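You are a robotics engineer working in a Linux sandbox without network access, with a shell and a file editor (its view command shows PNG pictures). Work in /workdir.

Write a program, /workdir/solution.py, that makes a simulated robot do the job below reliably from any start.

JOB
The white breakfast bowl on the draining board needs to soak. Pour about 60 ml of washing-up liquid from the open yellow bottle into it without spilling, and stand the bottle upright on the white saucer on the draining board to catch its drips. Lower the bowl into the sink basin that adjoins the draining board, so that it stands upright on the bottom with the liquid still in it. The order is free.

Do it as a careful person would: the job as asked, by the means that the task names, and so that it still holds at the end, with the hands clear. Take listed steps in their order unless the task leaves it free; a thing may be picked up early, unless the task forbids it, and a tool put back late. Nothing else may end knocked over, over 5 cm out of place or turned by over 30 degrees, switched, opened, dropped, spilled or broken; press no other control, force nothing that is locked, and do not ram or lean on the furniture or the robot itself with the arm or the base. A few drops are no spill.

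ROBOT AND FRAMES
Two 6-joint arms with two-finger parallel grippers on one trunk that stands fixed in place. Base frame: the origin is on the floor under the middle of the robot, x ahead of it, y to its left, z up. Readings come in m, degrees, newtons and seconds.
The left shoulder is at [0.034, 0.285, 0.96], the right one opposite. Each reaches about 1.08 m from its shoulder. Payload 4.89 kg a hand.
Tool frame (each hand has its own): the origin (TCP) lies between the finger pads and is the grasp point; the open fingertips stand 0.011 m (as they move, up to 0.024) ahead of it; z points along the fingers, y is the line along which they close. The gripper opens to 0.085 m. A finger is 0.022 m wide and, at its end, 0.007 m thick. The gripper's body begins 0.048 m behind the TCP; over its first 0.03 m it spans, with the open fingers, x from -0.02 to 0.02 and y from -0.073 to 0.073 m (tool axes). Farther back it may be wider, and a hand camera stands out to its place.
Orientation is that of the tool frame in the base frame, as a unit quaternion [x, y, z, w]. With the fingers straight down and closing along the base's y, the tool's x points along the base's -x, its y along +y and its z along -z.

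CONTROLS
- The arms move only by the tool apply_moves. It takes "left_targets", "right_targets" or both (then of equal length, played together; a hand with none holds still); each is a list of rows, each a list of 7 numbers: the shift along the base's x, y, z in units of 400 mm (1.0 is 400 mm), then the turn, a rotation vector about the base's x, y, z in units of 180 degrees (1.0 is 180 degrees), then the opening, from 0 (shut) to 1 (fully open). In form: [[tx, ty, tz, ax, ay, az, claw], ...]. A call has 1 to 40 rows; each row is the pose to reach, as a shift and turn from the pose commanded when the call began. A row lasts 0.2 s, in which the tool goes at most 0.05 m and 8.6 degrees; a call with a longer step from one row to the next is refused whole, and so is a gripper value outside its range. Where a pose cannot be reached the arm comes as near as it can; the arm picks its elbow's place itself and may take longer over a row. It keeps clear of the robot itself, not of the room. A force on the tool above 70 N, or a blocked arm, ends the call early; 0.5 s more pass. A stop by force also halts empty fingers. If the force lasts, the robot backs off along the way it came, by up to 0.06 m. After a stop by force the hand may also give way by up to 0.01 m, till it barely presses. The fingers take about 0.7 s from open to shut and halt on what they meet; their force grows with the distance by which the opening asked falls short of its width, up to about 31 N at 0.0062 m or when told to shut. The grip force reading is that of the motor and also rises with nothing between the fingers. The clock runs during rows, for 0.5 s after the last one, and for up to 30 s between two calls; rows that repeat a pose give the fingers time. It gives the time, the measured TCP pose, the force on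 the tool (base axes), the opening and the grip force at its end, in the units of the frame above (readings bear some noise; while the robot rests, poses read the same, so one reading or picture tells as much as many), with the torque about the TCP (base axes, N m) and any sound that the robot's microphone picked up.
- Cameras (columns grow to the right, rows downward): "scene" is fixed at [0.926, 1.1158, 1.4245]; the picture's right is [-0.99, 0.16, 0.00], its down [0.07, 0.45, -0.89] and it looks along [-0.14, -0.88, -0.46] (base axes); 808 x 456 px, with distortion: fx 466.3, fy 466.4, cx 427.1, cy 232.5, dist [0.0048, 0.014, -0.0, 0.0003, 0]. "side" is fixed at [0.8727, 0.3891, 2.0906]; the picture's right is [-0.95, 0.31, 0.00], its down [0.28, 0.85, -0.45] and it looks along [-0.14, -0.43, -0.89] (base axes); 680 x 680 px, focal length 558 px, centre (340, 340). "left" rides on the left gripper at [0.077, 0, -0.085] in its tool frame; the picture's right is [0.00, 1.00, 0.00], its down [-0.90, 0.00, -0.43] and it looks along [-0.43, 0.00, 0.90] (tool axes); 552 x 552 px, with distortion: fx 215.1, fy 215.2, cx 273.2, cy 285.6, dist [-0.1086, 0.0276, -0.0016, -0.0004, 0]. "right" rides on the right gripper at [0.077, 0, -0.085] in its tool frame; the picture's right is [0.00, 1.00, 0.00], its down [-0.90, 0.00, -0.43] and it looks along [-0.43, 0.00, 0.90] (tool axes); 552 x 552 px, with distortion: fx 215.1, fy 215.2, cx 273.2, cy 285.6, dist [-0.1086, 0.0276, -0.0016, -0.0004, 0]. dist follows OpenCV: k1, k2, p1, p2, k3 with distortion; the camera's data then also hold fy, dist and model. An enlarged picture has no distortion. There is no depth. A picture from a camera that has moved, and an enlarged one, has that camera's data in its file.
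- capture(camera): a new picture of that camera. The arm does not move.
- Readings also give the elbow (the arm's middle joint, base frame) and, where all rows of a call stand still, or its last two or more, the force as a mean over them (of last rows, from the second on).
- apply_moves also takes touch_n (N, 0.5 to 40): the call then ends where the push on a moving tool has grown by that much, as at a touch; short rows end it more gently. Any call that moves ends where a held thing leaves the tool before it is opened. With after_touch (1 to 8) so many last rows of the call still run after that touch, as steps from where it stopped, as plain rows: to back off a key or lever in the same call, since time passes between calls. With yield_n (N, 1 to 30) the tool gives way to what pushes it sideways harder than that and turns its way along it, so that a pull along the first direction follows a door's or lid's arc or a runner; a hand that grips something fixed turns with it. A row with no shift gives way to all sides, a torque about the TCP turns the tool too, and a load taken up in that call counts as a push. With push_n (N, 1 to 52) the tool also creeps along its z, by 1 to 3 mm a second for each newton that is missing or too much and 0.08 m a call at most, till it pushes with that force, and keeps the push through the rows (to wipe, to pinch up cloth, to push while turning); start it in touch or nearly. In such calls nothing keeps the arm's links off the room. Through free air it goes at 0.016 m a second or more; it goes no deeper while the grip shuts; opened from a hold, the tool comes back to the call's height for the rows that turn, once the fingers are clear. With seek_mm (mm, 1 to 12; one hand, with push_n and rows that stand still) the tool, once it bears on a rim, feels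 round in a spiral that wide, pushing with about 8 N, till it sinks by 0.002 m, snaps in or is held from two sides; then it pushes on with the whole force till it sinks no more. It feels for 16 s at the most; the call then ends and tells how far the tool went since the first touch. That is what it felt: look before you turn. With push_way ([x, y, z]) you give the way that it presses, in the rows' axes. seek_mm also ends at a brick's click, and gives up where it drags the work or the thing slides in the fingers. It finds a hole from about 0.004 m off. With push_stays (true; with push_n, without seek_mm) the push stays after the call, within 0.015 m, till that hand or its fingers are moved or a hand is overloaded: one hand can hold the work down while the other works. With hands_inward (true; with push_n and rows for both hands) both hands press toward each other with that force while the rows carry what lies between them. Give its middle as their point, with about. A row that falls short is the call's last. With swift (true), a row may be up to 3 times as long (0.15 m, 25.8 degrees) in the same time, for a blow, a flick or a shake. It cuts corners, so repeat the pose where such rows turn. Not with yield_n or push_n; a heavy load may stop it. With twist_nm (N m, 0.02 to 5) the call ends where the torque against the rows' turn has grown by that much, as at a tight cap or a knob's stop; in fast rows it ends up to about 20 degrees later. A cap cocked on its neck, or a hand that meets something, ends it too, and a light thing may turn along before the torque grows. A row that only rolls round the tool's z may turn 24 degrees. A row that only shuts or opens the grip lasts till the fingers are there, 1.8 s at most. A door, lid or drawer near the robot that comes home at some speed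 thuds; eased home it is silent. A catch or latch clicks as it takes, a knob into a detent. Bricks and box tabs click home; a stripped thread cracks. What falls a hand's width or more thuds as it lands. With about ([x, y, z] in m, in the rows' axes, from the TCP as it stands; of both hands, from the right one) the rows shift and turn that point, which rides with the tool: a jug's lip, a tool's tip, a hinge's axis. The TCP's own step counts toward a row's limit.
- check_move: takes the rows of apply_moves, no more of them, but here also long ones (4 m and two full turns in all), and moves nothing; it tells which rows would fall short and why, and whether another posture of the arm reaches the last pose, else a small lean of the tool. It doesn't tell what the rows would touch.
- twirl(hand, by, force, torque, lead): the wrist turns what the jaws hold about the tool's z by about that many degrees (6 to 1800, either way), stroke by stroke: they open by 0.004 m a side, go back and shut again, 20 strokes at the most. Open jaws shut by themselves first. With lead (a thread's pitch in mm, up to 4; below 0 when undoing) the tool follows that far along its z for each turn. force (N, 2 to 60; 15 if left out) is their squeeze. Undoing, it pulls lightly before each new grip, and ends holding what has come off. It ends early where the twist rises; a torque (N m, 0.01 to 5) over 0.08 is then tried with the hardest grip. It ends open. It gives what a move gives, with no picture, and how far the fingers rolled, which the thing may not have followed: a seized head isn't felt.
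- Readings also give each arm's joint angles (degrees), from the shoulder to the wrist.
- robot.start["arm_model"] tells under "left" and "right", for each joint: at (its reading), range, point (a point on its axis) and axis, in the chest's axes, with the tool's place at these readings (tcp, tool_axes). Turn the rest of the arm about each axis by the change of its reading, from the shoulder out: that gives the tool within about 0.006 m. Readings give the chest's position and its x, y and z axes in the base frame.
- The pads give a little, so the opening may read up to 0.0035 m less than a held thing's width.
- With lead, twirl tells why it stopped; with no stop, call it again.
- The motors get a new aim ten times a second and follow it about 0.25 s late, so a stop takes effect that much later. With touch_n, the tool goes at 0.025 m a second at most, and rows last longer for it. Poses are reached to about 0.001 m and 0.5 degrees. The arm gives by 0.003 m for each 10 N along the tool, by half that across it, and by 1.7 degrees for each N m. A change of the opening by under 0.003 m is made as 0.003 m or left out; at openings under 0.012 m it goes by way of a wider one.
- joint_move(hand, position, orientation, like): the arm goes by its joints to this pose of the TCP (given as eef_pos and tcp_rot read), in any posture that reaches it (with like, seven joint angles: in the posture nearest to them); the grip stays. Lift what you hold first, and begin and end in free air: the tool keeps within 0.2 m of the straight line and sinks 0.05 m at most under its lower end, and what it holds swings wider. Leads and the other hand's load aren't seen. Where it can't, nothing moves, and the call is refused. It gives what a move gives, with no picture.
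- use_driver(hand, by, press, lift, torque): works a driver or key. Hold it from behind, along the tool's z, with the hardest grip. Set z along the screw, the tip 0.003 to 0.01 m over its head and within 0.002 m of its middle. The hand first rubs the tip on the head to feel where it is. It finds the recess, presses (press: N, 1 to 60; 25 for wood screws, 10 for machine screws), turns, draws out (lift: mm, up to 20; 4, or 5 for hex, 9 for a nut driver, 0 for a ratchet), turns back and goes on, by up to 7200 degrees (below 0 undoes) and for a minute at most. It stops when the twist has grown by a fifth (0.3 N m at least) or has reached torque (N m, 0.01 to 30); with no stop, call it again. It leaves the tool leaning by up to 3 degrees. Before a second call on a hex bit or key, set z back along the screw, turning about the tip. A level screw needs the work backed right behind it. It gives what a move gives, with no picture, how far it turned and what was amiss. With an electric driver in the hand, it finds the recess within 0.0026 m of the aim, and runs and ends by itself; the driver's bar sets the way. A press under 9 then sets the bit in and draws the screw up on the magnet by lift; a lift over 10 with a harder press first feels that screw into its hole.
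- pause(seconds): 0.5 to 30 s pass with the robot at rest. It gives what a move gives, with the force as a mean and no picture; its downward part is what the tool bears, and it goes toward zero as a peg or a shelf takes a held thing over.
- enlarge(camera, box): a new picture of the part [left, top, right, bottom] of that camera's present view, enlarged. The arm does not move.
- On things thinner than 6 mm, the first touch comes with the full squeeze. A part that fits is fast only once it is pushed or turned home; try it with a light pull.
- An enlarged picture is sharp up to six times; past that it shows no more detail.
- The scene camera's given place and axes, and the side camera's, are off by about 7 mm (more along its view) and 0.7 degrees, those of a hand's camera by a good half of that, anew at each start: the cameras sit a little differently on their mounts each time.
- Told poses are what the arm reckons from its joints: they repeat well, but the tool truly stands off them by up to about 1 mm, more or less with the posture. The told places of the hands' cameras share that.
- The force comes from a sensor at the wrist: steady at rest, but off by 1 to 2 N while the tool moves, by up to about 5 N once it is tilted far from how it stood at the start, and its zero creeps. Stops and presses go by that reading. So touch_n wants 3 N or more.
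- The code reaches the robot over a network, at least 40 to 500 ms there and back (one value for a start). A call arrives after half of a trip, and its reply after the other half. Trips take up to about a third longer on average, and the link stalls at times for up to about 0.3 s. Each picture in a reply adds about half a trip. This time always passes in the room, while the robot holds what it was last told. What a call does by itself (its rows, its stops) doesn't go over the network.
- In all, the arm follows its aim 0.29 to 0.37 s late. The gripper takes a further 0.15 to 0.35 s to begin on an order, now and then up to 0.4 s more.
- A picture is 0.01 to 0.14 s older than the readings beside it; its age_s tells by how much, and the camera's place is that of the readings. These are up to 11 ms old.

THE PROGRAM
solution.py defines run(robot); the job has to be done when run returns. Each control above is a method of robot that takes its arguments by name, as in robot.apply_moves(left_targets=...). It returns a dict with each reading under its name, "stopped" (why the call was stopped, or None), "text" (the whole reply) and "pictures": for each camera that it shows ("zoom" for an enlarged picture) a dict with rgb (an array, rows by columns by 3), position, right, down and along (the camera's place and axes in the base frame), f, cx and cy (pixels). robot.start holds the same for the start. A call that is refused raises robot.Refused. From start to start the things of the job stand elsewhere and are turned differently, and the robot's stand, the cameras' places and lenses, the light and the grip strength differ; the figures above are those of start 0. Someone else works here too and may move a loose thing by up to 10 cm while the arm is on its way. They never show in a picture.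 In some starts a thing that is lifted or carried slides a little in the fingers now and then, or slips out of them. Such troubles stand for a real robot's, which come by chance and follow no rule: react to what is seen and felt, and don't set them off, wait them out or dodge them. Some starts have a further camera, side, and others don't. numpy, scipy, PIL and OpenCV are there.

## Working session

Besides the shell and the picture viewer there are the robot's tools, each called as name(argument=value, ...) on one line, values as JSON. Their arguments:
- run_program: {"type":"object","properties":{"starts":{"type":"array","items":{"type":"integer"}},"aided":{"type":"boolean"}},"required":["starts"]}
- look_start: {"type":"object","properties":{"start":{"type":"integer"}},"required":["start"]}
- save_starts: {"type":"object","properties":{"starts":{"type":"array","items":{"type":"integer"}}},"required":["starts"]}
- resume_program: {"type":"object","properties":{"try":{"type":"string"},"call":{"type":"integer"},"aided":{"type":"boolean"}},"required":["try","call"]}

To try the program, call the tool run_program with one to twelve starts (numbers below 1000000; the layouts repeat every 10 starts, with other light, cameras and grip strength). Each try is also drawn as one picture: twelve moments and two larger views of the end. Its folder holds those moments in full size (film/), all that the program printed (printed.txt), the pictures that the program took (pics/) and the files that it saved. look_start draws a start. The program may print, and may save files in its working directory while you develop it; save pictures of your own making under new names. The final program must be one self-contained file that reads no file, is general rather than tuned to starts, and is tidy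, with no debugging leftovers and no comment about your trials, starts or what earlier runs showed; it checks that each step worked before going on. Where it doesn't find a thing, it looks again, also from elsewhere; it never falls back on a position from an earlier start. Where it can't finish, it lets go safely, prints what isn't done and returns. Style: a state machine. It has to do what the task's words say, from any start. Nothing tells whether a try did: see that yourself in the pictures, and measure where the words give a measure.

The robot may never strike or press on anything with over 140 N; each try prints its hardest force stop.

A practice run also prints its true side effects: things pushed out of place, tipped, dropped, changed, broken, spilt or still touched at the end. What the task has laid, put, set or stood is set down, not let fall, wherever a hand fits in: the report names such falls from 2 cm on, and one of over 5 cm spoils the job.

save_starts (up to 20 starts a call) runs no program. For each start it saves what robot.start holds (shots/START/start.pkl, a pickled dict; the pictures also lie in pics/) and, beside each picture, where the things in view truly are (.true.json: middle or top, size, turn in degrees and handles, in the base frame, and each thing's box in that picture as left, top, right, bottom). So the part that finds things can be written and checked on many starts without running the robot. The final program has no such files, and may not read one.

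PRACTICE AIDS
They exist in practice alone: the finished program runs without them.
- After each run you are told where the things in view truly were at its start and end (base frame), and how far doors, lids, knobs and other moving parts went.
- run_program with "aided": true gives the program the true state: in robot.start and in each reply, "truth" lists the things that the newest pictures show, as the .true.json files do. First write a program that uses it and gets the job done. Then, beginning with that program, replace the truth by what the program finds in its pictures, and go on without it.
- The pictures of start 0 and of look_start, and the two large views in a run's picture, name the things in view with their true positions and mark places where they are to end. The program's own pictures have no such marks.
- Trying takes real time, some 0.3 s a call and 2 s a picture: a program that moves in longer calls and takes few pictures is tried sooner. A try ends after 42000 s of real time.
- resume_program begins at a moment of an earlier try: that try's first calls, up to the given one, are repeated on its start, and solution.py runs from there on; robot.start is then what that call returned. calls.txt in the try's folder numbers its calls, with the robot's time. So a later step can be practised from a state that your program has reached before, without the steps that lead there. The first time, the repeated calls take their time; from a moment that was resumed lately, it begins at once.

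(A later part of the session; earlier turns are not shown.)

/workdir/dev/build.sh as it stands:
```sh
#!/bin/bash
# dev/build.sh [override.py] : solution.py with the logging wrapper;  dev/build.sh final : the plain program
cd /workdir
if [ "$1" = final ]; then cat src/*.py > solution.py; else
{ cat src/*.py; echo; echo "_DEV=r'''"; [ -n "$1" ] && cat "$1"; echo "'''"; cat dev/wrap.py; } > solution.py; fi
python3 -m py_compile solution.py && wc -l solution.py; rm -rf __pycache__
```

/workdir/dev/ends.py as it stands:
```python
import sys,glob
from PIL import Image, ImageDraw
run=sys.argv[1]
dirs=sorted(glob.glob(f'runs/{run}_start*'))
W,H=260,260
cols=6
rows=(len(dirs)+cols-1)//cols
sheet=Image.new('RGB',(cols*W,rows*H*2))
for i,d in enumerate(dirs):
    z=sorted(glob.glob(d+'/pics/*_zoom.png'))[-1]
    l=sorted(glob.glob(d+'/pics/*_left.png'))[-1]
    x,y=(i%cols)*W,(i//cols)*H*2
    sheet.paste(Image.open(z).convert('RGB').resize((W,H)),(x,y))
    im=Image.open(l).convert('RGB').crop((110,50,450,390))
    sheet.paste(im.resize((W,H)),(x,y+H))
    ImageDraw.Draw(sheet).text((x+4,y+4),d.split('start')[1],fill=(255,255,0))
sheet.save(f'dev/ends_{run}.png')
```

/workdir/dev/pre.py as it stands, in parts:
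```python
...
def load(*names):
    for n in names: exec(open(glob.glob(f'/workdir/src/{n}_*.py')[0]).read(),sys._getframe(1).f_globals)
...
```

run_program(starts=[0,1,2,3,4,5,6,7,8,9], aided=true)

```text
start 0: the program ran to its end; ended at 245 s after 120 calls; force stops 0; side effects: none; picture: runs/027_start0/film.png
truly, at the start (base frame, m): washing-up liquid bottle middle [0.928, -0.38, 1.03], turned 13.0 degrees; breakfast bowl middle [0.697, -0.044, 0.913], turned -72.0 degrees; saucer middle [0.983, -0.074, 0.888], turned -105.0 degrees; right sink bowl top [0.885, 0.365, 0.56], turned -90.0 degrees
truly, at the end (base frame, m): washing-up liquid bottle middle [0.986, -0.074, 1.037], turned 31.0 degrees; breakfast bowl middle [0.797, 0.293, 0.592], turned 179.0 degrees; saucer middle [0.983, -0.074, 0.888], turned -105.0 degrees; right sink bowl top [0.885, 0.365, 0.56], turned -90.0 degrees
mode: A
take_bowl: test A
real 574 t 244.2 amount 0.0

start 1: the program ran to its end; ended at 224 s after 131 calls; force stops 0; side effects: none; picture: runs/027_start1/film.png
truly, at the start (base frame, m): washing-up liquid bottle middle [0.701, -0.257, 1.03], turned 79.0 degrees; breakfast bowl middle [0.733, -0.097, 0.914], turned 25.0 degrees; saucer middle [0.999, -0.219, 0.89], turned 104.0 degrees; right sink bowl top [0.885, 0.365, 0.56], turned -90.0 degrees
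truly, at the end (base frame, m): washing-up liquid bottle middle [0.993, -0.217, 1.038], turned 82.0 degrees; breakfast bowl middle [0.794, 0.295, 0.592], turned -77.0 degrees; saucer middle [0.999, -0.219, 0.89], turned 104.0 degrees; right sink bowl top [0.885, 0.365, 0.56], turned -90.0 degrees
truly, parts that move: sink tap spout turns from -75 (shut) to 75 (open) degrees: -24 at the start, -24 to -24 on the way, -24 at the end
take_bottle: the bottle has slid too far in the fingers
mode: E
real 547 t 223.5 amount 0.0

start 2: the program ran to its end; ended at 249 s after 124 calls; force stops 0; side effects: none; picture: runs/027_start2/film.png
truly, at the start (base frame, m): washing-up liquid bottle middle [0.791, -0.27, 1.029], turned -5.0 degrees; breakfast bowl middle [0.726, -0.137, 0.914], turned 4.0 degrees; saucer middle [0.942, -0.116, 0.888], turned -172.0 degrees; right sink bowl top [0.885, 0.365, 0.56], turned -90.0 degrees
truly, at the end (base frame, m): washing-up liquid bottle middle [0.944, -0.114, 1.037], turned 3.0 degrees; breakfast bowl middle [0.798, 0.296, 0.592], turned -88.0 degrees; saucer middle [0.942, -0.116, 0.888], turned -172.0 degrees; right sink bowl top [0.885, 0.365, 0.56], turned -90.0 degrees
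mode: B
take_bowl: test B
real 623 t 248.4 amount 0.0

start 3: the program ran to its end; ended at 318 s after 173 calls; force stops 0; side effects: none; picture: runs/027_start3/film.png
truly, at the start (base frame, m): washing-up liquid bottle middle [0.911, -0.429, 1.031], turned 170.0 degrees; breakfast bowl middle [0.724, -0.108, 0.914], turned -58.0 degrees; saucer middle [0.997, -0.202, 0.89], turned 82.0 degrees; right sink bowl top [0.885, 0.315, 0.56], turned -90.0 degrees
truly, at the end (base frame, m): washing-up liquid bottle middle [0.991, -0.198, 1.038], turned 178.0 degrees; breakfast bowl middle [0.796, 0.245, 0.592], turned -158.0 degrees; saucer middle [0.997, -0.202, 0.89], turned 82.0 degrees; right sink bowl top [0.885, 0.315, 0.56], turned -90.0 degrees
truly, parts that move: sink tap spout turns from -75 (shut) to 75 (open) degrees: -24 at the start, -24 to -24 on the way, -24 at the end
take_bottle: the bottle has slid too far in the fingers
take_bottle: the bottle has slid too far in the fingers
aim_bottle: stopped in row 11 (right hand): the force on the tool changed by as much as was asked; the command
mode: E
real 741 t 317.0 amount 0.0

start 4: the program ran to its end; ended at 81 s after 52 calls; force stops 0; side effects: none; picture: runs/027_start4/film.png
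truly, at the start (base frame, m): washing-up liquid bottle middle [0.784, -0.221, 1.029], turned 53.0 degrees; breakfast bowl middle [0.787, -0.012, 0.912], turned -143.0 degrees; saucer middle [0.989, -0.165, 0.889], turned 53.0 degrees; right sink bowl top [0.885, 0.365, 0.56], turned -90.0 degrees
truly, at the end (base frame, m): washing-up liquid bottle middle [0.783, -0.219, 1.029], turned 55.0 degrees; breakfast bowl middle [0.787, -0.012, 0.912], turned -143.0 degrees; saucer middle [0.989, -0.165, 0.889], turned 53.0 degrees; right sink bowl top [0.885, 0.365, 0.56], turned -90.0 degrees; washing-up liquid bottle cap middle [1.0, -0.35, 0.893], turned -90.0 degrees
mode: D
pour: too little is seen to come out of the bottle
NOT DONE: about 60 ml poured into the bowl (0 ml measured)
NOT DONE: bottle stood upright on the saucer
NOT DONE: bowl stood upright in the basin with its liquid
real 210 t 80.5 amount 0.0

start 5: the program ran to its end; ended at 363 s after 232 calls; force stops 0; side effects: none; picture: runs/027_start5/film.png
truly, at the start (base frame, m): washing-up liquid bottle middle [0.761, -0.262, 1.031], turned -53.0 degrees; breakfast bowl middle [0.683, -0.033, 0.912], turned -30.0 degrees; saucer middle [0.96, 0.036, 0.888], turned -125.0 degrees; right sink bowl top [0.885, 0.415, 0.56], turned -90.0 degrees
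truly, at the end (base frame, m): washing-up liquid bottle middle [0.96, 0.038, 1.037], turned -48.0 degrees; breakfast bowl middle [0.796, 0.344, 0.592], turned -131.0 degrees; saucer middle [0.96, 0.036, 0.888], turned -125.0 degrees; right sink bowl top [0.885, 0.415, 0.56], turned -90.0 degrees
take_bottle: the bottle has slid too far in the fingers
take_bottle: the bottle has slid too far in the fingers
take_bottle: the bottle has slid too far in the fingers
take_bottle: the bottle has slid too far in the fingers
mode: E
real 1037 t 363.0 amount 0.0

start 6: the program ran to its end; ended at 395 s after 203 calls; force stops 0; side effects: none; picture: runs/027_start6/film.png
truly, at the start (base frame, m): washing-up liquid bottle middle [0.697, -0.336, 1.03], turned -38.0 degrees; breakfast bowl middle [0.739, -0.029, 0.914], turned 104.0 degrees; saucer middle [0.973, -0.075, 0.888], turned 63.0 degrees; right sink bowl top [0.885, 0.365, 0.56], turned -90.0 degrees
truly, at the end (base frame, m): washing-up liquid bottle middle [0.974, -0.071, 1.037], turned -24.0 degrees; breakfast bowl middle [0.796, 0.297, 0.592], turned 3.0 degrees; saucer middle [0.973, -0.075, 0.888], turned 63.0 degrees; right sink bowl top [0.885, 0.365, 0.56], turned -90.0 degrees
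truly, parts that move: sink tap spout turns from -75 (shut) to 75 (open) degrees: -24 at the start, -24 to -24 on the way, -24 at the end
take_bottle: the bottle has slid too far in the fingers
aim_bottle: the bottle has slid too far in the fingers
aim_bottle: stopped in row 8 (right hand): the force on the tool changed by as much as was asked; the commande
mode: G
take_bowl: the bowl is not where it was
real 959 t 394.6 amount 0.0

start 7: the program ran to its end; ended at 174 s after 91 calls; force stops 0; side effects: none; picture: runs/027_start7/film.png
truly, at the start (base frame, m): washing-up liquid bottle middle [0.783, -0.403, 1.029], turned 96.0 degrees; breakfast bowl middle [0.774, -0.119, 0.913], turned -141.0 degrees; saucer middle [1.009, -0.137, 0.89], turned -34.0 degrees; right sink bowl top [0.885, 0.365, 0.56], turned -90.0 degrees
truly, at the end (base frame, m): washing-up liquid bottle middle [1.002, -0.134, 1.039], turned 111.0 degrees; breakfast bowl middle [0.772, -0.117, 0.913], turned -139.0 degrees; saucer middle [1.009, -0.137, 0.89], turned -34.0 degrees; right sink bowl top [0.885, 0.365, 0.56], turned -90.0 degrees; washing-up liquid bottle cap middle [1.0, -0.35, 0.893], turned -90.0 degrees
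mode: C
lower_bowl: test C
NOT DONE: bowl stood upright in the basin with its liquid
real 445 t 173.5 amount 0.0

start 8: the program ran to its end; ended at 278 s after 137 calls; force stops 0; side effects: none; picture: runs/027_start8/film.png
truly, at the start (base frame, m): washing-up liquid bottle middle [0.697, -0.326, 1.03], turned -161.0 degrees; breakfast bowl middle [0.761, -0.09, 0.914], turned 80.0 degrees; saucer middle [1.064, -0.105, 0.89], turned -50.0 degrees; right sink bowl top [0.885, 0.365, 0.56], turned -90.0 degrees
truly, at the end (base frame, m): washing-up liquid bottle middle [1.072, -0.104, 1.038], turned -151.0 degrees; breakfast bowl middle [0.799, 0.298, 0.592], turned -20.0 degrees; saucer middle [1.064, -0.105, 0.89], turned -50.0 degrees; right sink bowl top [0.885, 0.365, 0.56], turned -90.0 degrees
truly, parts that move: sink tap spout turns from -75 (shut) to 75 (open) degrees: -24 at the start, -24 to -24 on the way, -24 at the end
mode: F
stand_bottle: the bottle has slid too far in the fingers
real 687 t 277.4 amount 0.0

start 9: the program ran to its end; ended at 297 s after 164 calls; force stops 0; side effects: none; picture: runs/027_start9/film.png
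truly, at the start (base frame, m): washing-up liquid bottle middle [0.761, -0.462, 1.031], turned -145.0 degrees; breakfast bowl middle [0.706, -0.264, 0.913], turned 115.0 degrees; saucer middle [0.954, -0.194, 0.888], turned 45.0 degrees; right sink bowl top [0.885, 0.315, 0.56], turned -90.0 degrees
truly, at the end (base frame, m): washing-up liquid bottle middle [0.956, -0.193, 1.037], turned -123.0 degrees; breakfast bowl middle [0.793, 0.248, 0.592], turned 24.0 degrees; saucer middle [0.954, -0.194, 0.888], turned 45.0 degrees; right sink bowl top [0.885, 0.315, 0.56], turned -90.0 degrees
truly, parts that move: sink tap spout turns from -75 (shut) to 75 (open) degrees: -24 at the start, -24 to -24 on the way, -24 at the end
take_bottle: the bottle has slid too far in the fingers
take_bottle: the bottle has slid too far in the fingers
mode: E
real 716 t 296.8 amount 0.0
```

```bash
cd /workdir && for s in 5 3 9 6; do echo "--- $s"; awk '/== aim_bottle/{exit} {print}' runs/027_start$s/dev.txt | grep -v "confirm\|saucer\|bowl\|recover\|survey\|basin" | cut -c1-150; done; python - <<'E'
import pickle,numpy as np
for s in (5,):
    L=pickle.load(open(f'runs/027_start{s}/log.pkl','rb'))
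    for i,(st,n,kw,r,dt) in enumerate(L[:170],1):
        if n!='capture' and st in('take_bottle','secure_bottle') and r['right_opening']<0.083:
            print(' ',i,st,n,r['time_s'],r['right_eef_pos'],r['right_opening'],r['right_gripper_force'],r['right_ft_force'],(r['stopped'] or '')[:20])
E
```

```text
--- 5
== prepare call 0 t 0 real 0 amount 0.0 
    find bottle err [-3.5  3.   1.9] tilt 6.1/6 
== take_bottle call 8 t 16.1 real 34 amount 0.0 
    hold err [-1.8 -1.3  1.3] tilt 6.6/6 sup 0.79 vis 1.00 hold [-0.1963 -0.     -0.023 ] [0.9883 0.     0.1523] open 0.0756
take_bottle: the bottle has slid too far in the fingers
== secure_bottle call 32 t 44.9 real 103 amount 0.0 
    hold err [-3.4 -1.7  1.3] tilt 6.9/6 sup 0.86 vis 1.00 hold [-0.1962 -0.     -0.0257] [0.9873 0.     0.1586] open 0.0756
    find bottle err [-3.1  2.8  0.9] tilt 6.5/6 
== take_bottle call 44 t 64.9 real 147 amount 0.0 
    hold err [-2.6 -0.7  1.5] tilt 0.4/1 sup 0.85 vis 1.00 hold [-0.1928 -0.      0.0035] [0.9993 0.     0.0363] open 0.0738
take_bottle: the bottle has slid too far in the fingers
== secure_bottle call 66 t 88.8 real 202 amount 0.0 
    hold err [-2.5  0.4  1.9] tilt 0.7/1 sup 0.81 vis 1.00 hold [-0.1924 -0.      0.0027] [0.9991 0.     0.0426] open 0.0738
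    find bottle err [0.6 6.6 2.8] tilt 2.6/3 
== take_bottle call 78 t 109.0 real 250 amount 0.0 
   slow call 97 apply_moves 28 s real t 133.0
    hold err [-3.1 -0.1  1.6] tilt 1.6/0 sup 0.69 vis 1.00 hold [-0.1967 -0.     -0.0026] [0.9979 0.     0.065 ] open 0.0735
take_bottle: the bottle has slid too far in the fingers
== secure_bottle call 100 t 134.7 real 328 amount 0.0 
    hold err [-3.4  0.8  0.9] tilt 1.1/0 sup 0.83 vis 1.00 hold [-0.1974 -0.     -0.0016] [0.9984 0.     0.0562] open 0.0735
    find bottle err [-4.3  3.6  2.4] tilt 1.1/0 
== take_bottle call 112 t 155.8 real 416 amount 0.0 
   slow call 131 apply_moves 24 s real t 178.1
    hold err [-1.1  0.7  1.7] tilt 0.6/1 sup 0.79 vis 1.00 hold [-0.1914 -0.      0.0033] [0.9997 0.     0.0234] open 0.0731
take_bottle: the bottle has slid too far in the fingers
== secure_bottle call 134 t 179.7 real 530 amount 0.0 
    hold err [-2.4 -0.6  2.1] tilt 0.7/1 sup 0.70 vis 1.00 hold [-0.1908 -0.     -0.0016] [0.9989 0.     0.0467] open 0.0731
    find bottle err [-4.6  2.3  0.4] tilt 1.3/0 
== take_bottle call 146 t 200.8 real 612 amount 0.0 
    hold err [0.7 0.5 1.8] tilt 1.8/2 sup 0.84 vis 1.00 hold [-0.1546  0.      0.0111] [ 1.     -0.      0.0035] open 0.0735
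--- 3
== prepare call 0 t 0 real 0 amount 0.0 
    find bottle err [-5.2  2.6  2.4] tilt 5.4/4 
== take_bottle call 8 t 16.8 real 37 amount 0.0 
    hold err [-3.   0.6  1.5] tilt 6.2/4 sup 0.73 vis 1.00 hold [-0.1968 -0.     -0.0204] [0.9896 0.     0.1441] open 0.0736
take_bottle: the bottle has slid too far in the fingers
== secure_bottle call 32 t 49.4 real 108 amount 0.0 
    hold err [-2.9  0.6  1.7] tilt 6.2/4 sup 0.66 vis 1.00 hold [-0.1966  0.     -0.0204] [0.9894 0.     0.145 ] open 0.0736
    find bottle err [-4.6  2.5  2. ] tilt 5.4/4 
== take_bottle call 44 t 72.9 real 160 amount 0.0 
    hold err [0.6 0.3 1.4] tilt 1.6/1 sup 0.73 vis 1.00 hold [-0.1821  0.      0.0104] [ 1.     -0.      0.0015] open 0.0725
take_bottle: the bottle has slid too far in the fingers
== secure_bottle call 66 t 101.8 real 226 amount 0.0 
    hold err [-0.5  0.3  1.5] tilt 0.6/1 sup 0.65 vis 1.00 hold [-0.1819  0.      0.0066] [ 0.9998 -0.      0.0195] open 0.0725
    find bottle err [-5.9  2.4  2. ] tilt 2.8/3 
== take_bottle call 78 t 124.8 real 279 amount 0.0 
    hold err [1.6 0.1 1.6] tilt 1.5/1 sup 0.65 vis 1.00 hold [-0.1555 -0.      0.0105] [1.     0.     0.0027] open 0.0725
--- 9
== prepare call 0 t 0 real 0 amount 0.0 
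    find bottle err [-4.7  4.4  0.4] tilt 5.3/4 
== take_bottle call 8 t 17.1 real 38 amount 0.0 
    hold err [-3.3 -1.5 -0.2] tilt 4.0/4 sup 0.81 vis 1.00 hold [-0.1991 -0.     -0.0143] [0.9946 0.     0.1036] open 0.0752
take_bottle: the bottle has slid too far in the fingers
== secure_bottle call 32 t 48.2 real 107 amount 0.0 
    hold err [-3.6 -1.5 -0.1] tilt 4.4/4 sup 0.82 vis 1.00 hold [-0.1989 -0.     -0.0156] [0.9938 0.     0.111 ] open 0.0752
    find bottle err [-2.5 -0.2 -0.5] tilt 4.3/4 
== take_bottle call 44 t 70.9 real 156 amount 0.0 
   slow call 63 apply_moves 28 s real t 97.6
    hold err [-3.5  0.8 -0.3] tilt 2.9/2 sup 0.93 vis 1.00 hold [-0.2002 -0.     -0.006 ] [0.9966 0.     0.0828] open 0.0732
take_bottle: the bottle has slid too far in the fingers
== secure_bottle call 66 t 99.3 real 241 amount 0.0 
    hold err [-4.2  0.8 -0.1] tilt 3.3/2 sup 0.87 vis 1.00 hold [-0.1999  0.     -0.0079] [0.9959 0.     0.0904] open 0.0732
    find bottle err [-5.7  3.1  1. ] tilt 4.0/3 
== take_bottle call 78 t 119.9 real 287 amount 0.0 
    hold err [-2.7  0.7 -0.9] tilt 0.6/1 sup 0.62 vis 0.75 hold [-0.1557 -0.      0.0005] [0.9991 0.     0.0413] open 0.0736
--- 6
== prepare call 0 t 0 real 0 amount 0.0 
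    find bottle err [-2.3 -0.1  0.8] tilt 0.6/2 
== take_bottle call 8 t 20.2 real 46 amount 0.0 
   slow call 27 apply_moves 27 s real t 49.0
    hold err [ 0.5 -0.4  0.7] tilt 0.8/0 sup 0.73 vis 1.00 hold [-0.1915 -0.      0.0086] [1.     0.     0.0012] open 0.072
take_bottle: the bottle has slid too far in the fingers
== secure_bottle call 30 t 50.9 real 137 amount 0.0 
    hold err [-0.3 -0.5  1.1] tilt 0.5/0 sup 0.67 vis 1.00 hold [-0.19   -0.      0.0043] [0.9997 0.     0.025 ] open 0.072
    find bottle err [-2.7  2.7  0.9] tilt 0.8/0 
== take_bottle call 42 t 74.9 real 193 amount 0.0 
    hold err [ 1.1  0.4 -0.5] tilt 0.8/0 sup 0.89 vis 1.00 hold [-0.1556  0.      0.0057] [ 0.9998 -0.      0.02  ] open 0.072
  26 take_bottle apply_moves 35.8 [0.7534, -0.2621, 1.0382] 0.0756 21.5 [-3.6, -0.4, 0.8] 
  27 take_bottle apply_moves 37.8 [0.7533, -0.2619, 1.0382] 0.0801 0.3 [-4.5, 0.6, 0.9] 
  28 take_bottle apply_moves 40.8 [0.7586, -0.2621, 1.0814] 0.0801 0.1 [-4.3, 0.2, 1.0] 
  29 take_bottle apply_moves 43.2 [0.7587, -0.2625, 1.0814] 0.0756 21.4 [-4.3, -0.1, 0.8] 
  30 take_bottle pause 44.9 [0.7587, -0.2625, 1.0814] 0.0756 21.5 [-4.4, -0.1, 0.6] 
  33 secure_bottle apply_moves 47.3 [0.7585, -0.2626, 1.0814] 0.0756 21.4 [-5.0, 0.4, 0.9] 
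  36 secure_bottle apply_moves 49.1 [0.7585, -0.2626, 1.0814] 0.0756 21.3 [-4.7, 0.3, 1.4] stopped in row 3 (ri
  62 take_bottle apply_moves 84.2 [0.7542, -0.2629, 1.0387] 0.0756 21.4 [-4.2, -0.6, 1.1] 
  63 take_bottle apply_moves 87.2 [0.7594, -0.2628, 1.0821] 0.0738 21.7 [-4.5, 0.4, -5.8] 
  64 take_bottle pause 88.8 [0.7594, -0.2628, 1.0821] 0.0738 21.5 [-4.4, 0.5, -5.7] 
  67 secure_bottle apply_moves 91.3 [0.7594, -0.2631, 1.0821] 0.0738 21.4 [-4.3, 0.7, -5.4] 
  70 secure_bottle apply_moves 93.4 [0.7595, -0.2631, 1.0766] 0.0738 21.6 [-3.9, 0.4, -2.0] stopped in row 4 (ri
  96 take_bottle apply_moves 129.3 [0.7708, -0.2604, 1.0383] 0.0745 21.6 [-5.1, 0.2, 1.3] 
  97 take_bottle apply_moves 133.0 [0.7742, -0.261, 1.0823] 0.0735 20.2 [-4.2, 0.3, -5.2] 
  98 take_bottle pause 134.7 [0.7742, -0.261, 1.0823] 0.0735 20.2 [-4.0, 0.3, -5.3] 
  101 secure_bottle apply_moves 137.7 [0.7741, -0.2613, 1.0822] 0.0735 19.8 [-4.5, 0.6, -5.2] 
  104 secure_bottle apply_moves 139.9 [0.7747, -0.2617, 1.0786] 0.0735 20.0 [-3.7, 1.1, 0.7] stopped in row 4 (ri
  130 take_bottle apply_moves 175.5 [0.7779, -0.2606, 1.0361] 0.0738 20.8 [-4.9, -0.1, 0.7] 
  131 take_bottle apply_moves 178.1 [0.7789, -0.2611, 1.0819] 0.0731 20.0 [-4.2, 0.4, -5.5] 
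  132 take_bottle pause 179.7 [0.7789, -0.261, 1.0819] 0.0731 20.2 [-4.2, 0.2, -5.7] 
  135 secure_bottle apply_moves 182.2 [0.7792, -0.261, 1.0818] 0.0731 20.0 [-4.1, 0.3, -5.8] 
  138 secure_bottle apply_moves 184.6 [0.7794, -0.2609, 1.0731] 0.0731 20.0 [-3.6, 1.8, -2.4] stopped in row 5 (ri
  164 take_bottle apply_moves 219.7 [0.7815, -0.2597, 1.0363] 0.0735 21.8 [-3.9, 0.5, 1.4] 
  165 take_bottle apply_moves 222.3 [0.7832, -0.2601, 1.082] 0.0735 21.4 [-5.1, 1.1, -4.8] 
  166 take_bottle pause 224.0 [0.7832, -0.2601, 1.082] 0.0735 21.5 [-5.2, 1.1, -4.9] 
```

```bash
cd /workdir && dev/build.sh final && cp solution.py dev/final_0929d.py && cp -r src dev/src_0929d; awk 'length>120' solution.py; diff dev/final_0929c.py solution.py
```

```text
1132 solution.py
830,831c830,831
<         home = hand.home = self.bottle.pose
<         hand.carry(home.shifted(0.02 * UP), upright(home.p, CARRY_HEIGHT, home.R[:, 0]), speed=0.04, spin=8)
---
>         hand.home = self.bottle.pose
>         self.lift_bottle()
835a836,842
>     def lift_bottle(self):
>         """Raise the bottle along its own axis, clear of the board, and turn it upright about the grip."""
>         hand, pose = self.right, self.bottle.pose
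>         nearer = np.clip(apart(hand.pose.p, RIGHT_BASE) - 1.0, 0.0, 0.03) * level(hand.pose.p - RIGHT_BASE)
>         lifted = pose.shifted((CARRY_HEIGHT - pose.p[2]) * pose.axis - nearer)
>         hand.carry(lifted, upright(lifted.carry(GRIP_HEIGHT * UP), CARRY_HEIGHT, pose.R[:, 0]), speed=0.04, spin=10)
> 
1056,1058c1063,1065
<         good = self.see_bottle_hold(self.look_from(BOARD_LOOKOUT))
<         self.right_bottle()
<         if not good:
---
>         if self.see_bottle_hold(self.look_from(BOARD_LOOKOUT)):
>             self.right_bottle()
>         else:
1069,1071c1076,1083
<         nearer = np.clip(apart(hand.pose.p, RIGHT_BASE) - 1.0, 0.0, 0.03) * level(hand.pose.p - RIGHT_BASE)
<         lifted = self.bottle.pose.shifted((CARRY_HEIGHT - self.bottle.pose.p[2]) * UP - nearer)
<         hand.carry(lifted, upright(lifted.carry(GRIP_HEIGHT * UP), CARRY_HEIGHT, lifted.R[:, 0]), speed=0.05, spin=12)
---
>         self.lift_bottle()
> 
>     def raise_bowl(self):
>         """Hold the bowl out of the basin, and high enough to clear the board even if it has slid."""
>         bowl = self.bowl
>         if bowl.pose.p[2] < COUNTER_HEIGHT:
>             self.left.carry(self.basin_entry(bowl.pose.R[:, 0]))
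>         self.left.carry(upright(bowl.pose.p, COUNTER_HEIGHT + RIM_SLIDE + 0.01, bowl.pose.R[:, 0]), speed=0.04)
1076d1087
<             self.right_bottle()
1085c1096
<         self.set_back(self.right, self.bowl, 0.015)
---
>         self.set_back(self.right, self.right_bottle, self.bowl, 0.015)
1089,1093c1100
<         bowl = self.bowl
<         if bowl.pose.p[2] < COUNTER_HEIGHT:
<             self.left.carry(self.basin_entry(bowl.pose.R[:, 0]))
<         self.left.carry(upright(bowl.pose.p, COUNTER_HEIGHT + RIM_SLIDE + 0.01, bowl.pose.R[:, 0]), speed=0.04)
<         self.set_back(self.left, self.bottle, RIM_SLIDE)
---
>         self.set_back(self.left, self.raise_bowl, self.bottle, RIM_SLIDE)
1095,1096c1102,1103
<     def set_back(self, hand, obstacle, slack):
<         """Carry the held thing back to where it was taken from, and lower it till it stands."""
---
>     def set_back(self, hand, lift, obstacle, slack):
>         """Stand the held thing where it was taken from; it is lifted only if it is not upright over that place."""
1098c1105,1107
<         hand.carry(*route(thing.pose, upright(home.p, thing.pose.p[2], home.R[:, 0]), obstacle.pose.p, PASSING))
---
>         if apart(thing.pose.p, home.p) > 0.03 or lean(thing.pose) > 8:
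>             lift()
>             hand.carry(*route(thing.pose, upright(home.p, thing.pose.p[2], home.R[:, 0]), obstacle.pose.p, PASSING))
```

run_program(starts=[900010,900121,900232,900343,900454,900565,900676,900787,900898,900909,901013,901125])

```text
start 900010: the program ran to its end; ended at 236 s after 133 calls; force stops 0; side effects: none; picture: runs/028_start900010/film.png
truly, at the start (base frame, m): washing-up liquid bottle middle [0.928, -0.379, 1.03], turned 13.0 degrees; breakfast bowl middle [0.697, -0.044, 0.913], turned -72.0 degrees; saucer middle [0.983, -0.074, 0.888], turned -105.0 degrees; right sink bowl top [0.885, 0.365, 0.56], turned -90.0 degrees
truly, at the end (base frame, m): washing-up liquid bottle middle [0.983, -0.07, 1.037], turned 32.0 degrees; breakfast bowl middle [0.797, 0.296, 0.592], turned -176.0 degrees; saucer middle [0.983, -0.074, 0.888], turned -105.0 degrees; right sink bowl top [0.885, 0.365, 0.56], turned -90.0 degrees
done: about 60 ml poured into the bowl (58 ml measured)
done: bottle stood upright on the saucer
done: bowl stood upright in the basin with its liquid

start 900121: the program ran to its end; ended at 235 s after 129 calls; force stops 0; side effects: none; picture: runs/028_start900121/film.png
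truly, at the start (base frame, m): washing-up liquid bottle middle [0.701, -0.257, 1.03], turned 79.0 degrees; breakfast bowl middle [0.733, -0.097, 0.914], turned 25.0 degrees; saucer middle [0.999, -0.219, 0.89], turned 104.0 degrees; right sink bowl top [0.885, 0.365, 0.56], turned -90.0 degrees
truly, at the end (base frame, m): washing-up liquid bottle middle [0.991, -0.215, 1.038], turned 85.0 degrees; breakfast bowl middle [0.796, 0.301, 0.592], turned -79.0 degrees; saucer middle [0.999, -0.219, 0.89], turned 104.0 degrees; right sink bowl top [0.885, 0.365, 0.56], turned -90.0 degrees
done: about 60 ml poured into the bowl (61 ml measured)
done: bottle stood upright on the saucer
done: bowl stood upright in the basin with its liquid

start 900232: the program ran to its end; ended at 238 s after 147 calls; force stops 0; side effects: none; picture: runs/028_start900232/film.png
truly, at the start (base frame, m): washing-up liquid bottle middle [0.791, -0.27, 1.029], turned -5.0 degrees; breakfast bowl middle [0.726, -0.137, 0.914], turned 4.0 degrees; saucer middle [0.942, -0.116, 0.888], turned -172.0 degrees; right sink bowl top [0.885, 0.365, 0.56], turned -90.0 degrees
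truly, at the end (base frame, m): washing-up liquid bottle middle [0.944, -0.115, 1.037], turned 4.0 degrees; breakfast bowl middle [0.793, 0.295, 0.592], turned -91.0 degrees; saucer middle [0.942, -0.116, 0.888], turned -172.0 degrees; right sink bowl top [0.885, 0.365, 0.56], turned -90.0 degrees
truly, parts that move: sink tap spout turns from -75 (shut) to 75 (open) degrees: -24 at the start, -24 to -24 on the way, -24 at the end
stand_bottle: stopped in row 5 (right hand): the force on the tool changed by as much as was asked; the commanded pose now lies on the row's line, as far along as the tool got
done: about 60 ml poured into the bowl (58 ml measured)
done: bottle stood upright on the saucer
done: bowl stood upright in the basin with its liquid

start 900343: the program ran to its end; ended at 216 s after 128 calls; force stops 0; side effects: none; picture: runs/028_start900343/film.png
truly, at the start (base frame, m): washing-up liquid bottle middle [0.911, -0.429, 1.031], turned 170.0 degrees; breakfast bowl middle [0.724, -0.108, 0.914], turned -58.0 degrees; saucer middle [0.997, -0.202, 0.89], turned 82.0 degrees; right sink bowl top [0.885, 0.315, 0.56], turned -90.0 degrees
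truly, at the end (base frame, m): washing-up liquid bottle middle [0.992, -0.201, 1.038], turned -177.0 degrees; breakfast bowl middle [0.796, 0.246, 0.592], turned -158.0 degrees; saucer middle [0.997, -0.202, 0.89], turned 82.0 degrees; right sink bowl top [0.885, 0.315, 0.56], turned -90.0 degrees
truly, parts that move: sink tap spout turns from -75 (shut) to 75 (open) degrees: -24 at the start, -24 to -24 on the way, -24 at the end
done: about 60 ml poured into the bowl (61 ml measured)
done: bottle stood upright on the saucer
done: bowl stood upright in the basin with its liquid

start 900454: the program ran to its end; ended at 223 s after 129 calls; force stops 0; side effects: none; picture: runs/028_start900454/film.png
truly, at the start (base frame, m): washing-up liquid bottle middle [0.784, -0.221, 1.029], turned 53.0 degrees; breakfast bowl middle [0.787, -0.012, 0.912], turned -143.0 degrees; saucer middle [0.989, -0.165, 0.889], turned 53.0 degrees; right sink bowl top [0.885, 0.365, 0.56], turned -90.0 degrees
truly, at the end (base frame, m): washing-up liquid bottle middle [0.986, -0.162, 1.038], turned 55.0 degrees; breakfast bowl middle [0.796, 0.297, 0.592], turned 105.0 degrees; saucer middle [0.989, -0.165, 0.889], turned 53.0 degrees; right sink bowl top [0.885, 0.365, 0.56], turned -90.0 degrees
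done: about 60 ml poured into the bowl (58 ml measured)
done: bottle stood upright on the saucer
done: bowl stood upright in the basin with its liquid

start 900565: the program ran to its end; ended at 218 s after 134 calls; force stops 0; side effects: none; picture: runs/028_start900565/film.png
truly, at the start (base frame, m): washing-up liquid bottle middle [0.747, -0.262, 1.031], turned -53.0 degrees; breakfast bowl middle [0.683, -0.033, 0.912], turned -30.0 degrees; saucer middle [0.96, 0.036, 0.888], turned -125.0 degrees; right sink bowl top [0.885, 0.415, 0.56], turned -90.0 degrees
truly, at the end (base frame, m): washing-up liquid bottle middle [0.958, 0.039, 1.037], turned -42.0 degrees; breakfast bowl middle [0.798, 0.348, 0.592], turned -130.0 degrees; saucer middle [0.96, 0.036, 0.888], turned -125.0 degrees; right sink bowl top [0.885, 0.415, 0.56], turned -90.0 degrees
done: about 60 ml poured into the bowl (58 ml measured)
done: bottle stood upright on the saucer
done: bowl stood upright in the basin with its liquid

start 900676: the program ran to its end; ended at 246 s after 133 calls; force stops 0; side effects: none; picture: runs/028_start900676/film.png
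truly, at the start (base frame, m): washing-up liquid bottle middle [0.697, -0.336, 1.03], turned -38.0 degrees; breakfast bowl middle [0.739, -0.029, 0.914], turned 104.0 degrees; saucer middle [0.973, -0.075, 0.888], turned 63.0 degrees; right sink bowl top [0.885, 0.365, 0.56], turned -90.0 degrees
truly, at the end (base frame, m): washing-up liquid bottle middle [0.973, -0.072, 1.037], turned -25.0 degrees; breakfast bowl middle [0.795, 0.298, 0.592], turned -1.0 degrees; saucer middle [0.973, -0.075, 0.888], turned 63.0 degrees; right sink bowl top [0.885, 0.365, 0.56], turned -90.0 degrees
done: about 60 ml poured into the bowl (59 ml measured)
done: bottle stood upright on the saucer
done: bowl stood upright in the basin with its liquid

start 900787: the program ran to its end; ended at 233 s after 134 calls; force stops 0; side effects: none; picture: runs/028_start900787/film.png
truly, at the start (base frame, m): washing-up liquid bottle middle [0.783, -0.403, 1.029], turned 96.0 degrees; breakfast bowl middle [0.774, -0.119, 0.913], turned -141.0 degrees; saucer middle [1.009, -0.137, 0.89], turned -34.0 degrees; right sink bowl top [0.885, 0.365, 0.56], turned -90.0 degrees
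truly, at the end (base frame, m): washing-up liquid bottle middle [0.996, -0.133, 1.038], turned 120.0 degrees; breakfast bowl middle [0.797, 0.296, 0.592], turned 119.0 degrees; saucer middle [1.009, -0.137, 0.89], turned -34.0 degrees; right sink bowl top [0.885, 0.365, 0.56], turned -90.0 degrees
done: about 60 ml poured into the bowl (59 ml measured)
done: bottle stood upright on the saucer
done: bowl stood upright in the basin with its liquid

start 900898: the program ran to its end; ended at 217 s after 139 calls; force stops 0; side effects: none; picture: runs/028_start900898/film.png
truly, at the start (base frame, m): washing-up liquid bottle middle [0.697, -0.326, 1.03], turned -161.0 degrees; breakfast bowl middle [0.761, -0.09, 0.914], turned 80.0 degrees; saucer middle [1.064, -0.105, 0.89], turned -50.0 degrees; right sink bowl top [0.885, 0.365, 0.56], turned -90.0 degrees
truly, at the end (base frame, m): washing-up liquid bottle middle [1.072, -0.102, 1.038], turned -148.0 degrees; breakfast bowl middle [0.796, 0.294, 0.592], turned -17.0 degrees; saucer middle [1.064, -0.105, 0.89], turned -50.0 degrees; right sink bowl top [0.885, 0.365, 0.56], turned -90.0 degrees
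done: about 60 ml poured into the bowl (59 ml measured)
done: bottle stood upright on the saucer
done: bowl stood upright in the basin with its liquid

start 900909: the program ran to its end; ended at 223 s after 130 calls; force stops 0; side effects: none; picture: runs/028_start900909/film.png
truly, at the start (base frame, m): washing-up liquid bottle middle [0.761, -0.462, 1.031], turned -145.0 degrees; breakfast bowl middle [0.706, -0.264, 0.913], turned 115.0 degrees; saucer middle [0.954, -0.194, 0.888], turned 45.0 degrees; right sink bowl top [0.885, 0.315, 0.56], turned -90.0 degrees
truly, at the end (base frame, m): washing-up liquid bottle middle [0.955, -0.189, 1.037], turned -120.0 degrees; breakfast bowl middle [0.793, 0.248, 0.592], turned 23.0 degrees; saucer middle [0.954, -0.194, 0.888], turned 45.0 degrees; right sink bowl top [0.885, 0.315, 0.56], turned -90.0 degrees
truly, parts that move: sink tap spout turns from -75 (shut) to 75 (open) degrees: -24 at the start, -24 to -24 on the way, -24 at the end
done: about 60 ml poured into the bowl (58 ml measured)
done: bottle stood upright on the saucer
done: bowl stood upright in the basin with its liquid

start 901013: the program ran to its end; ended at 224 s after 129 calls; force stops 0; side effects: none; picture: runs/028_start901013/film.png
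truly, at the start (base frame, m): washing-up liquid bottle middle [0.911, -0.429, 1.031], turned 170.0 degrees; breakfast bowl middle [0.724, -0.108, 0.914], turned -58.0 degrees; saucer middle [0.997, -0.202, 0.89], turned 82.0 degrees; right sink bowl top [0.885, 0.315, 0.56], turned -90.0 degrees
truly, at the end (base frame, m): washing-up liquid bottle middle [0.99, -0.202, 1.038], turned -177.0 degrees; breakfast bowl middle [0.795, 0.243, 0.592], turned -158.0 degrees; saucer middle [0.997, -0.202, 0.89], turned 82.0 degrees; right sink bowl top [0.885, 0.315, 0.56], turned -90.0 degrees
truly, parts that move: sink tap spout turns from -75 (shut) to 75 (open) degrees: -24 at the start, -24 to -24 on the way, -24 at the end
done: about 60 ml poured into the bowl (58 ml measured)
done: bottle stood upright on the saucer
done: bowl stood upright in the basin with its liquid

start 901125: the program ran to its end; ended at 319 s after 173 calls; force stops 0; side effects: none; picture: runs/028_start901125/film.png
truly, at the start (base frame, m): washing-up liquid bottle middle [0.747, -0.262, 1.031], turned -53.0 degrees; breakfast bowl middle [0.683, -0.033, 0.912], turned -30.0 degrees; saucer middle [0.96, 0.036, 0.888], turned -125.0 degrees; right sink bowl top [0.885, 0.415, 0.56], turned -90.0 degrees
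truly, at the end (base frame, m): washing-up liquid bottle middle [0.961, 0.037, 1.037], turned -42.0 degrees; breakfast bowl middle [0.796, 0.344, 0.592], turned -130.0 degrees; saucer middle [0.96, 0.036, 0.888], turned -125.0 degrees; right sink bowl top [0.885, 0.415, 0.56], turned -90.0 degrees
take_bottle: the bottle has slid too far in the fingers
done: about 60 ml poured into the bowl (59 ml measured)
done: bottle stood upright on the saucer
done: bowl stood upright in the basin with its liquid
```

```bash
cd /workdir && cmp solution.py runs/028_start901125/solution.py && cmp solution.py dev/final_0929d.py && echo identical; ls -d runs/028_* | wc -l; ls runs | tail -2; python dev/ends.py 028
```

```text
identical
12
028_start901013
028_start901125
```

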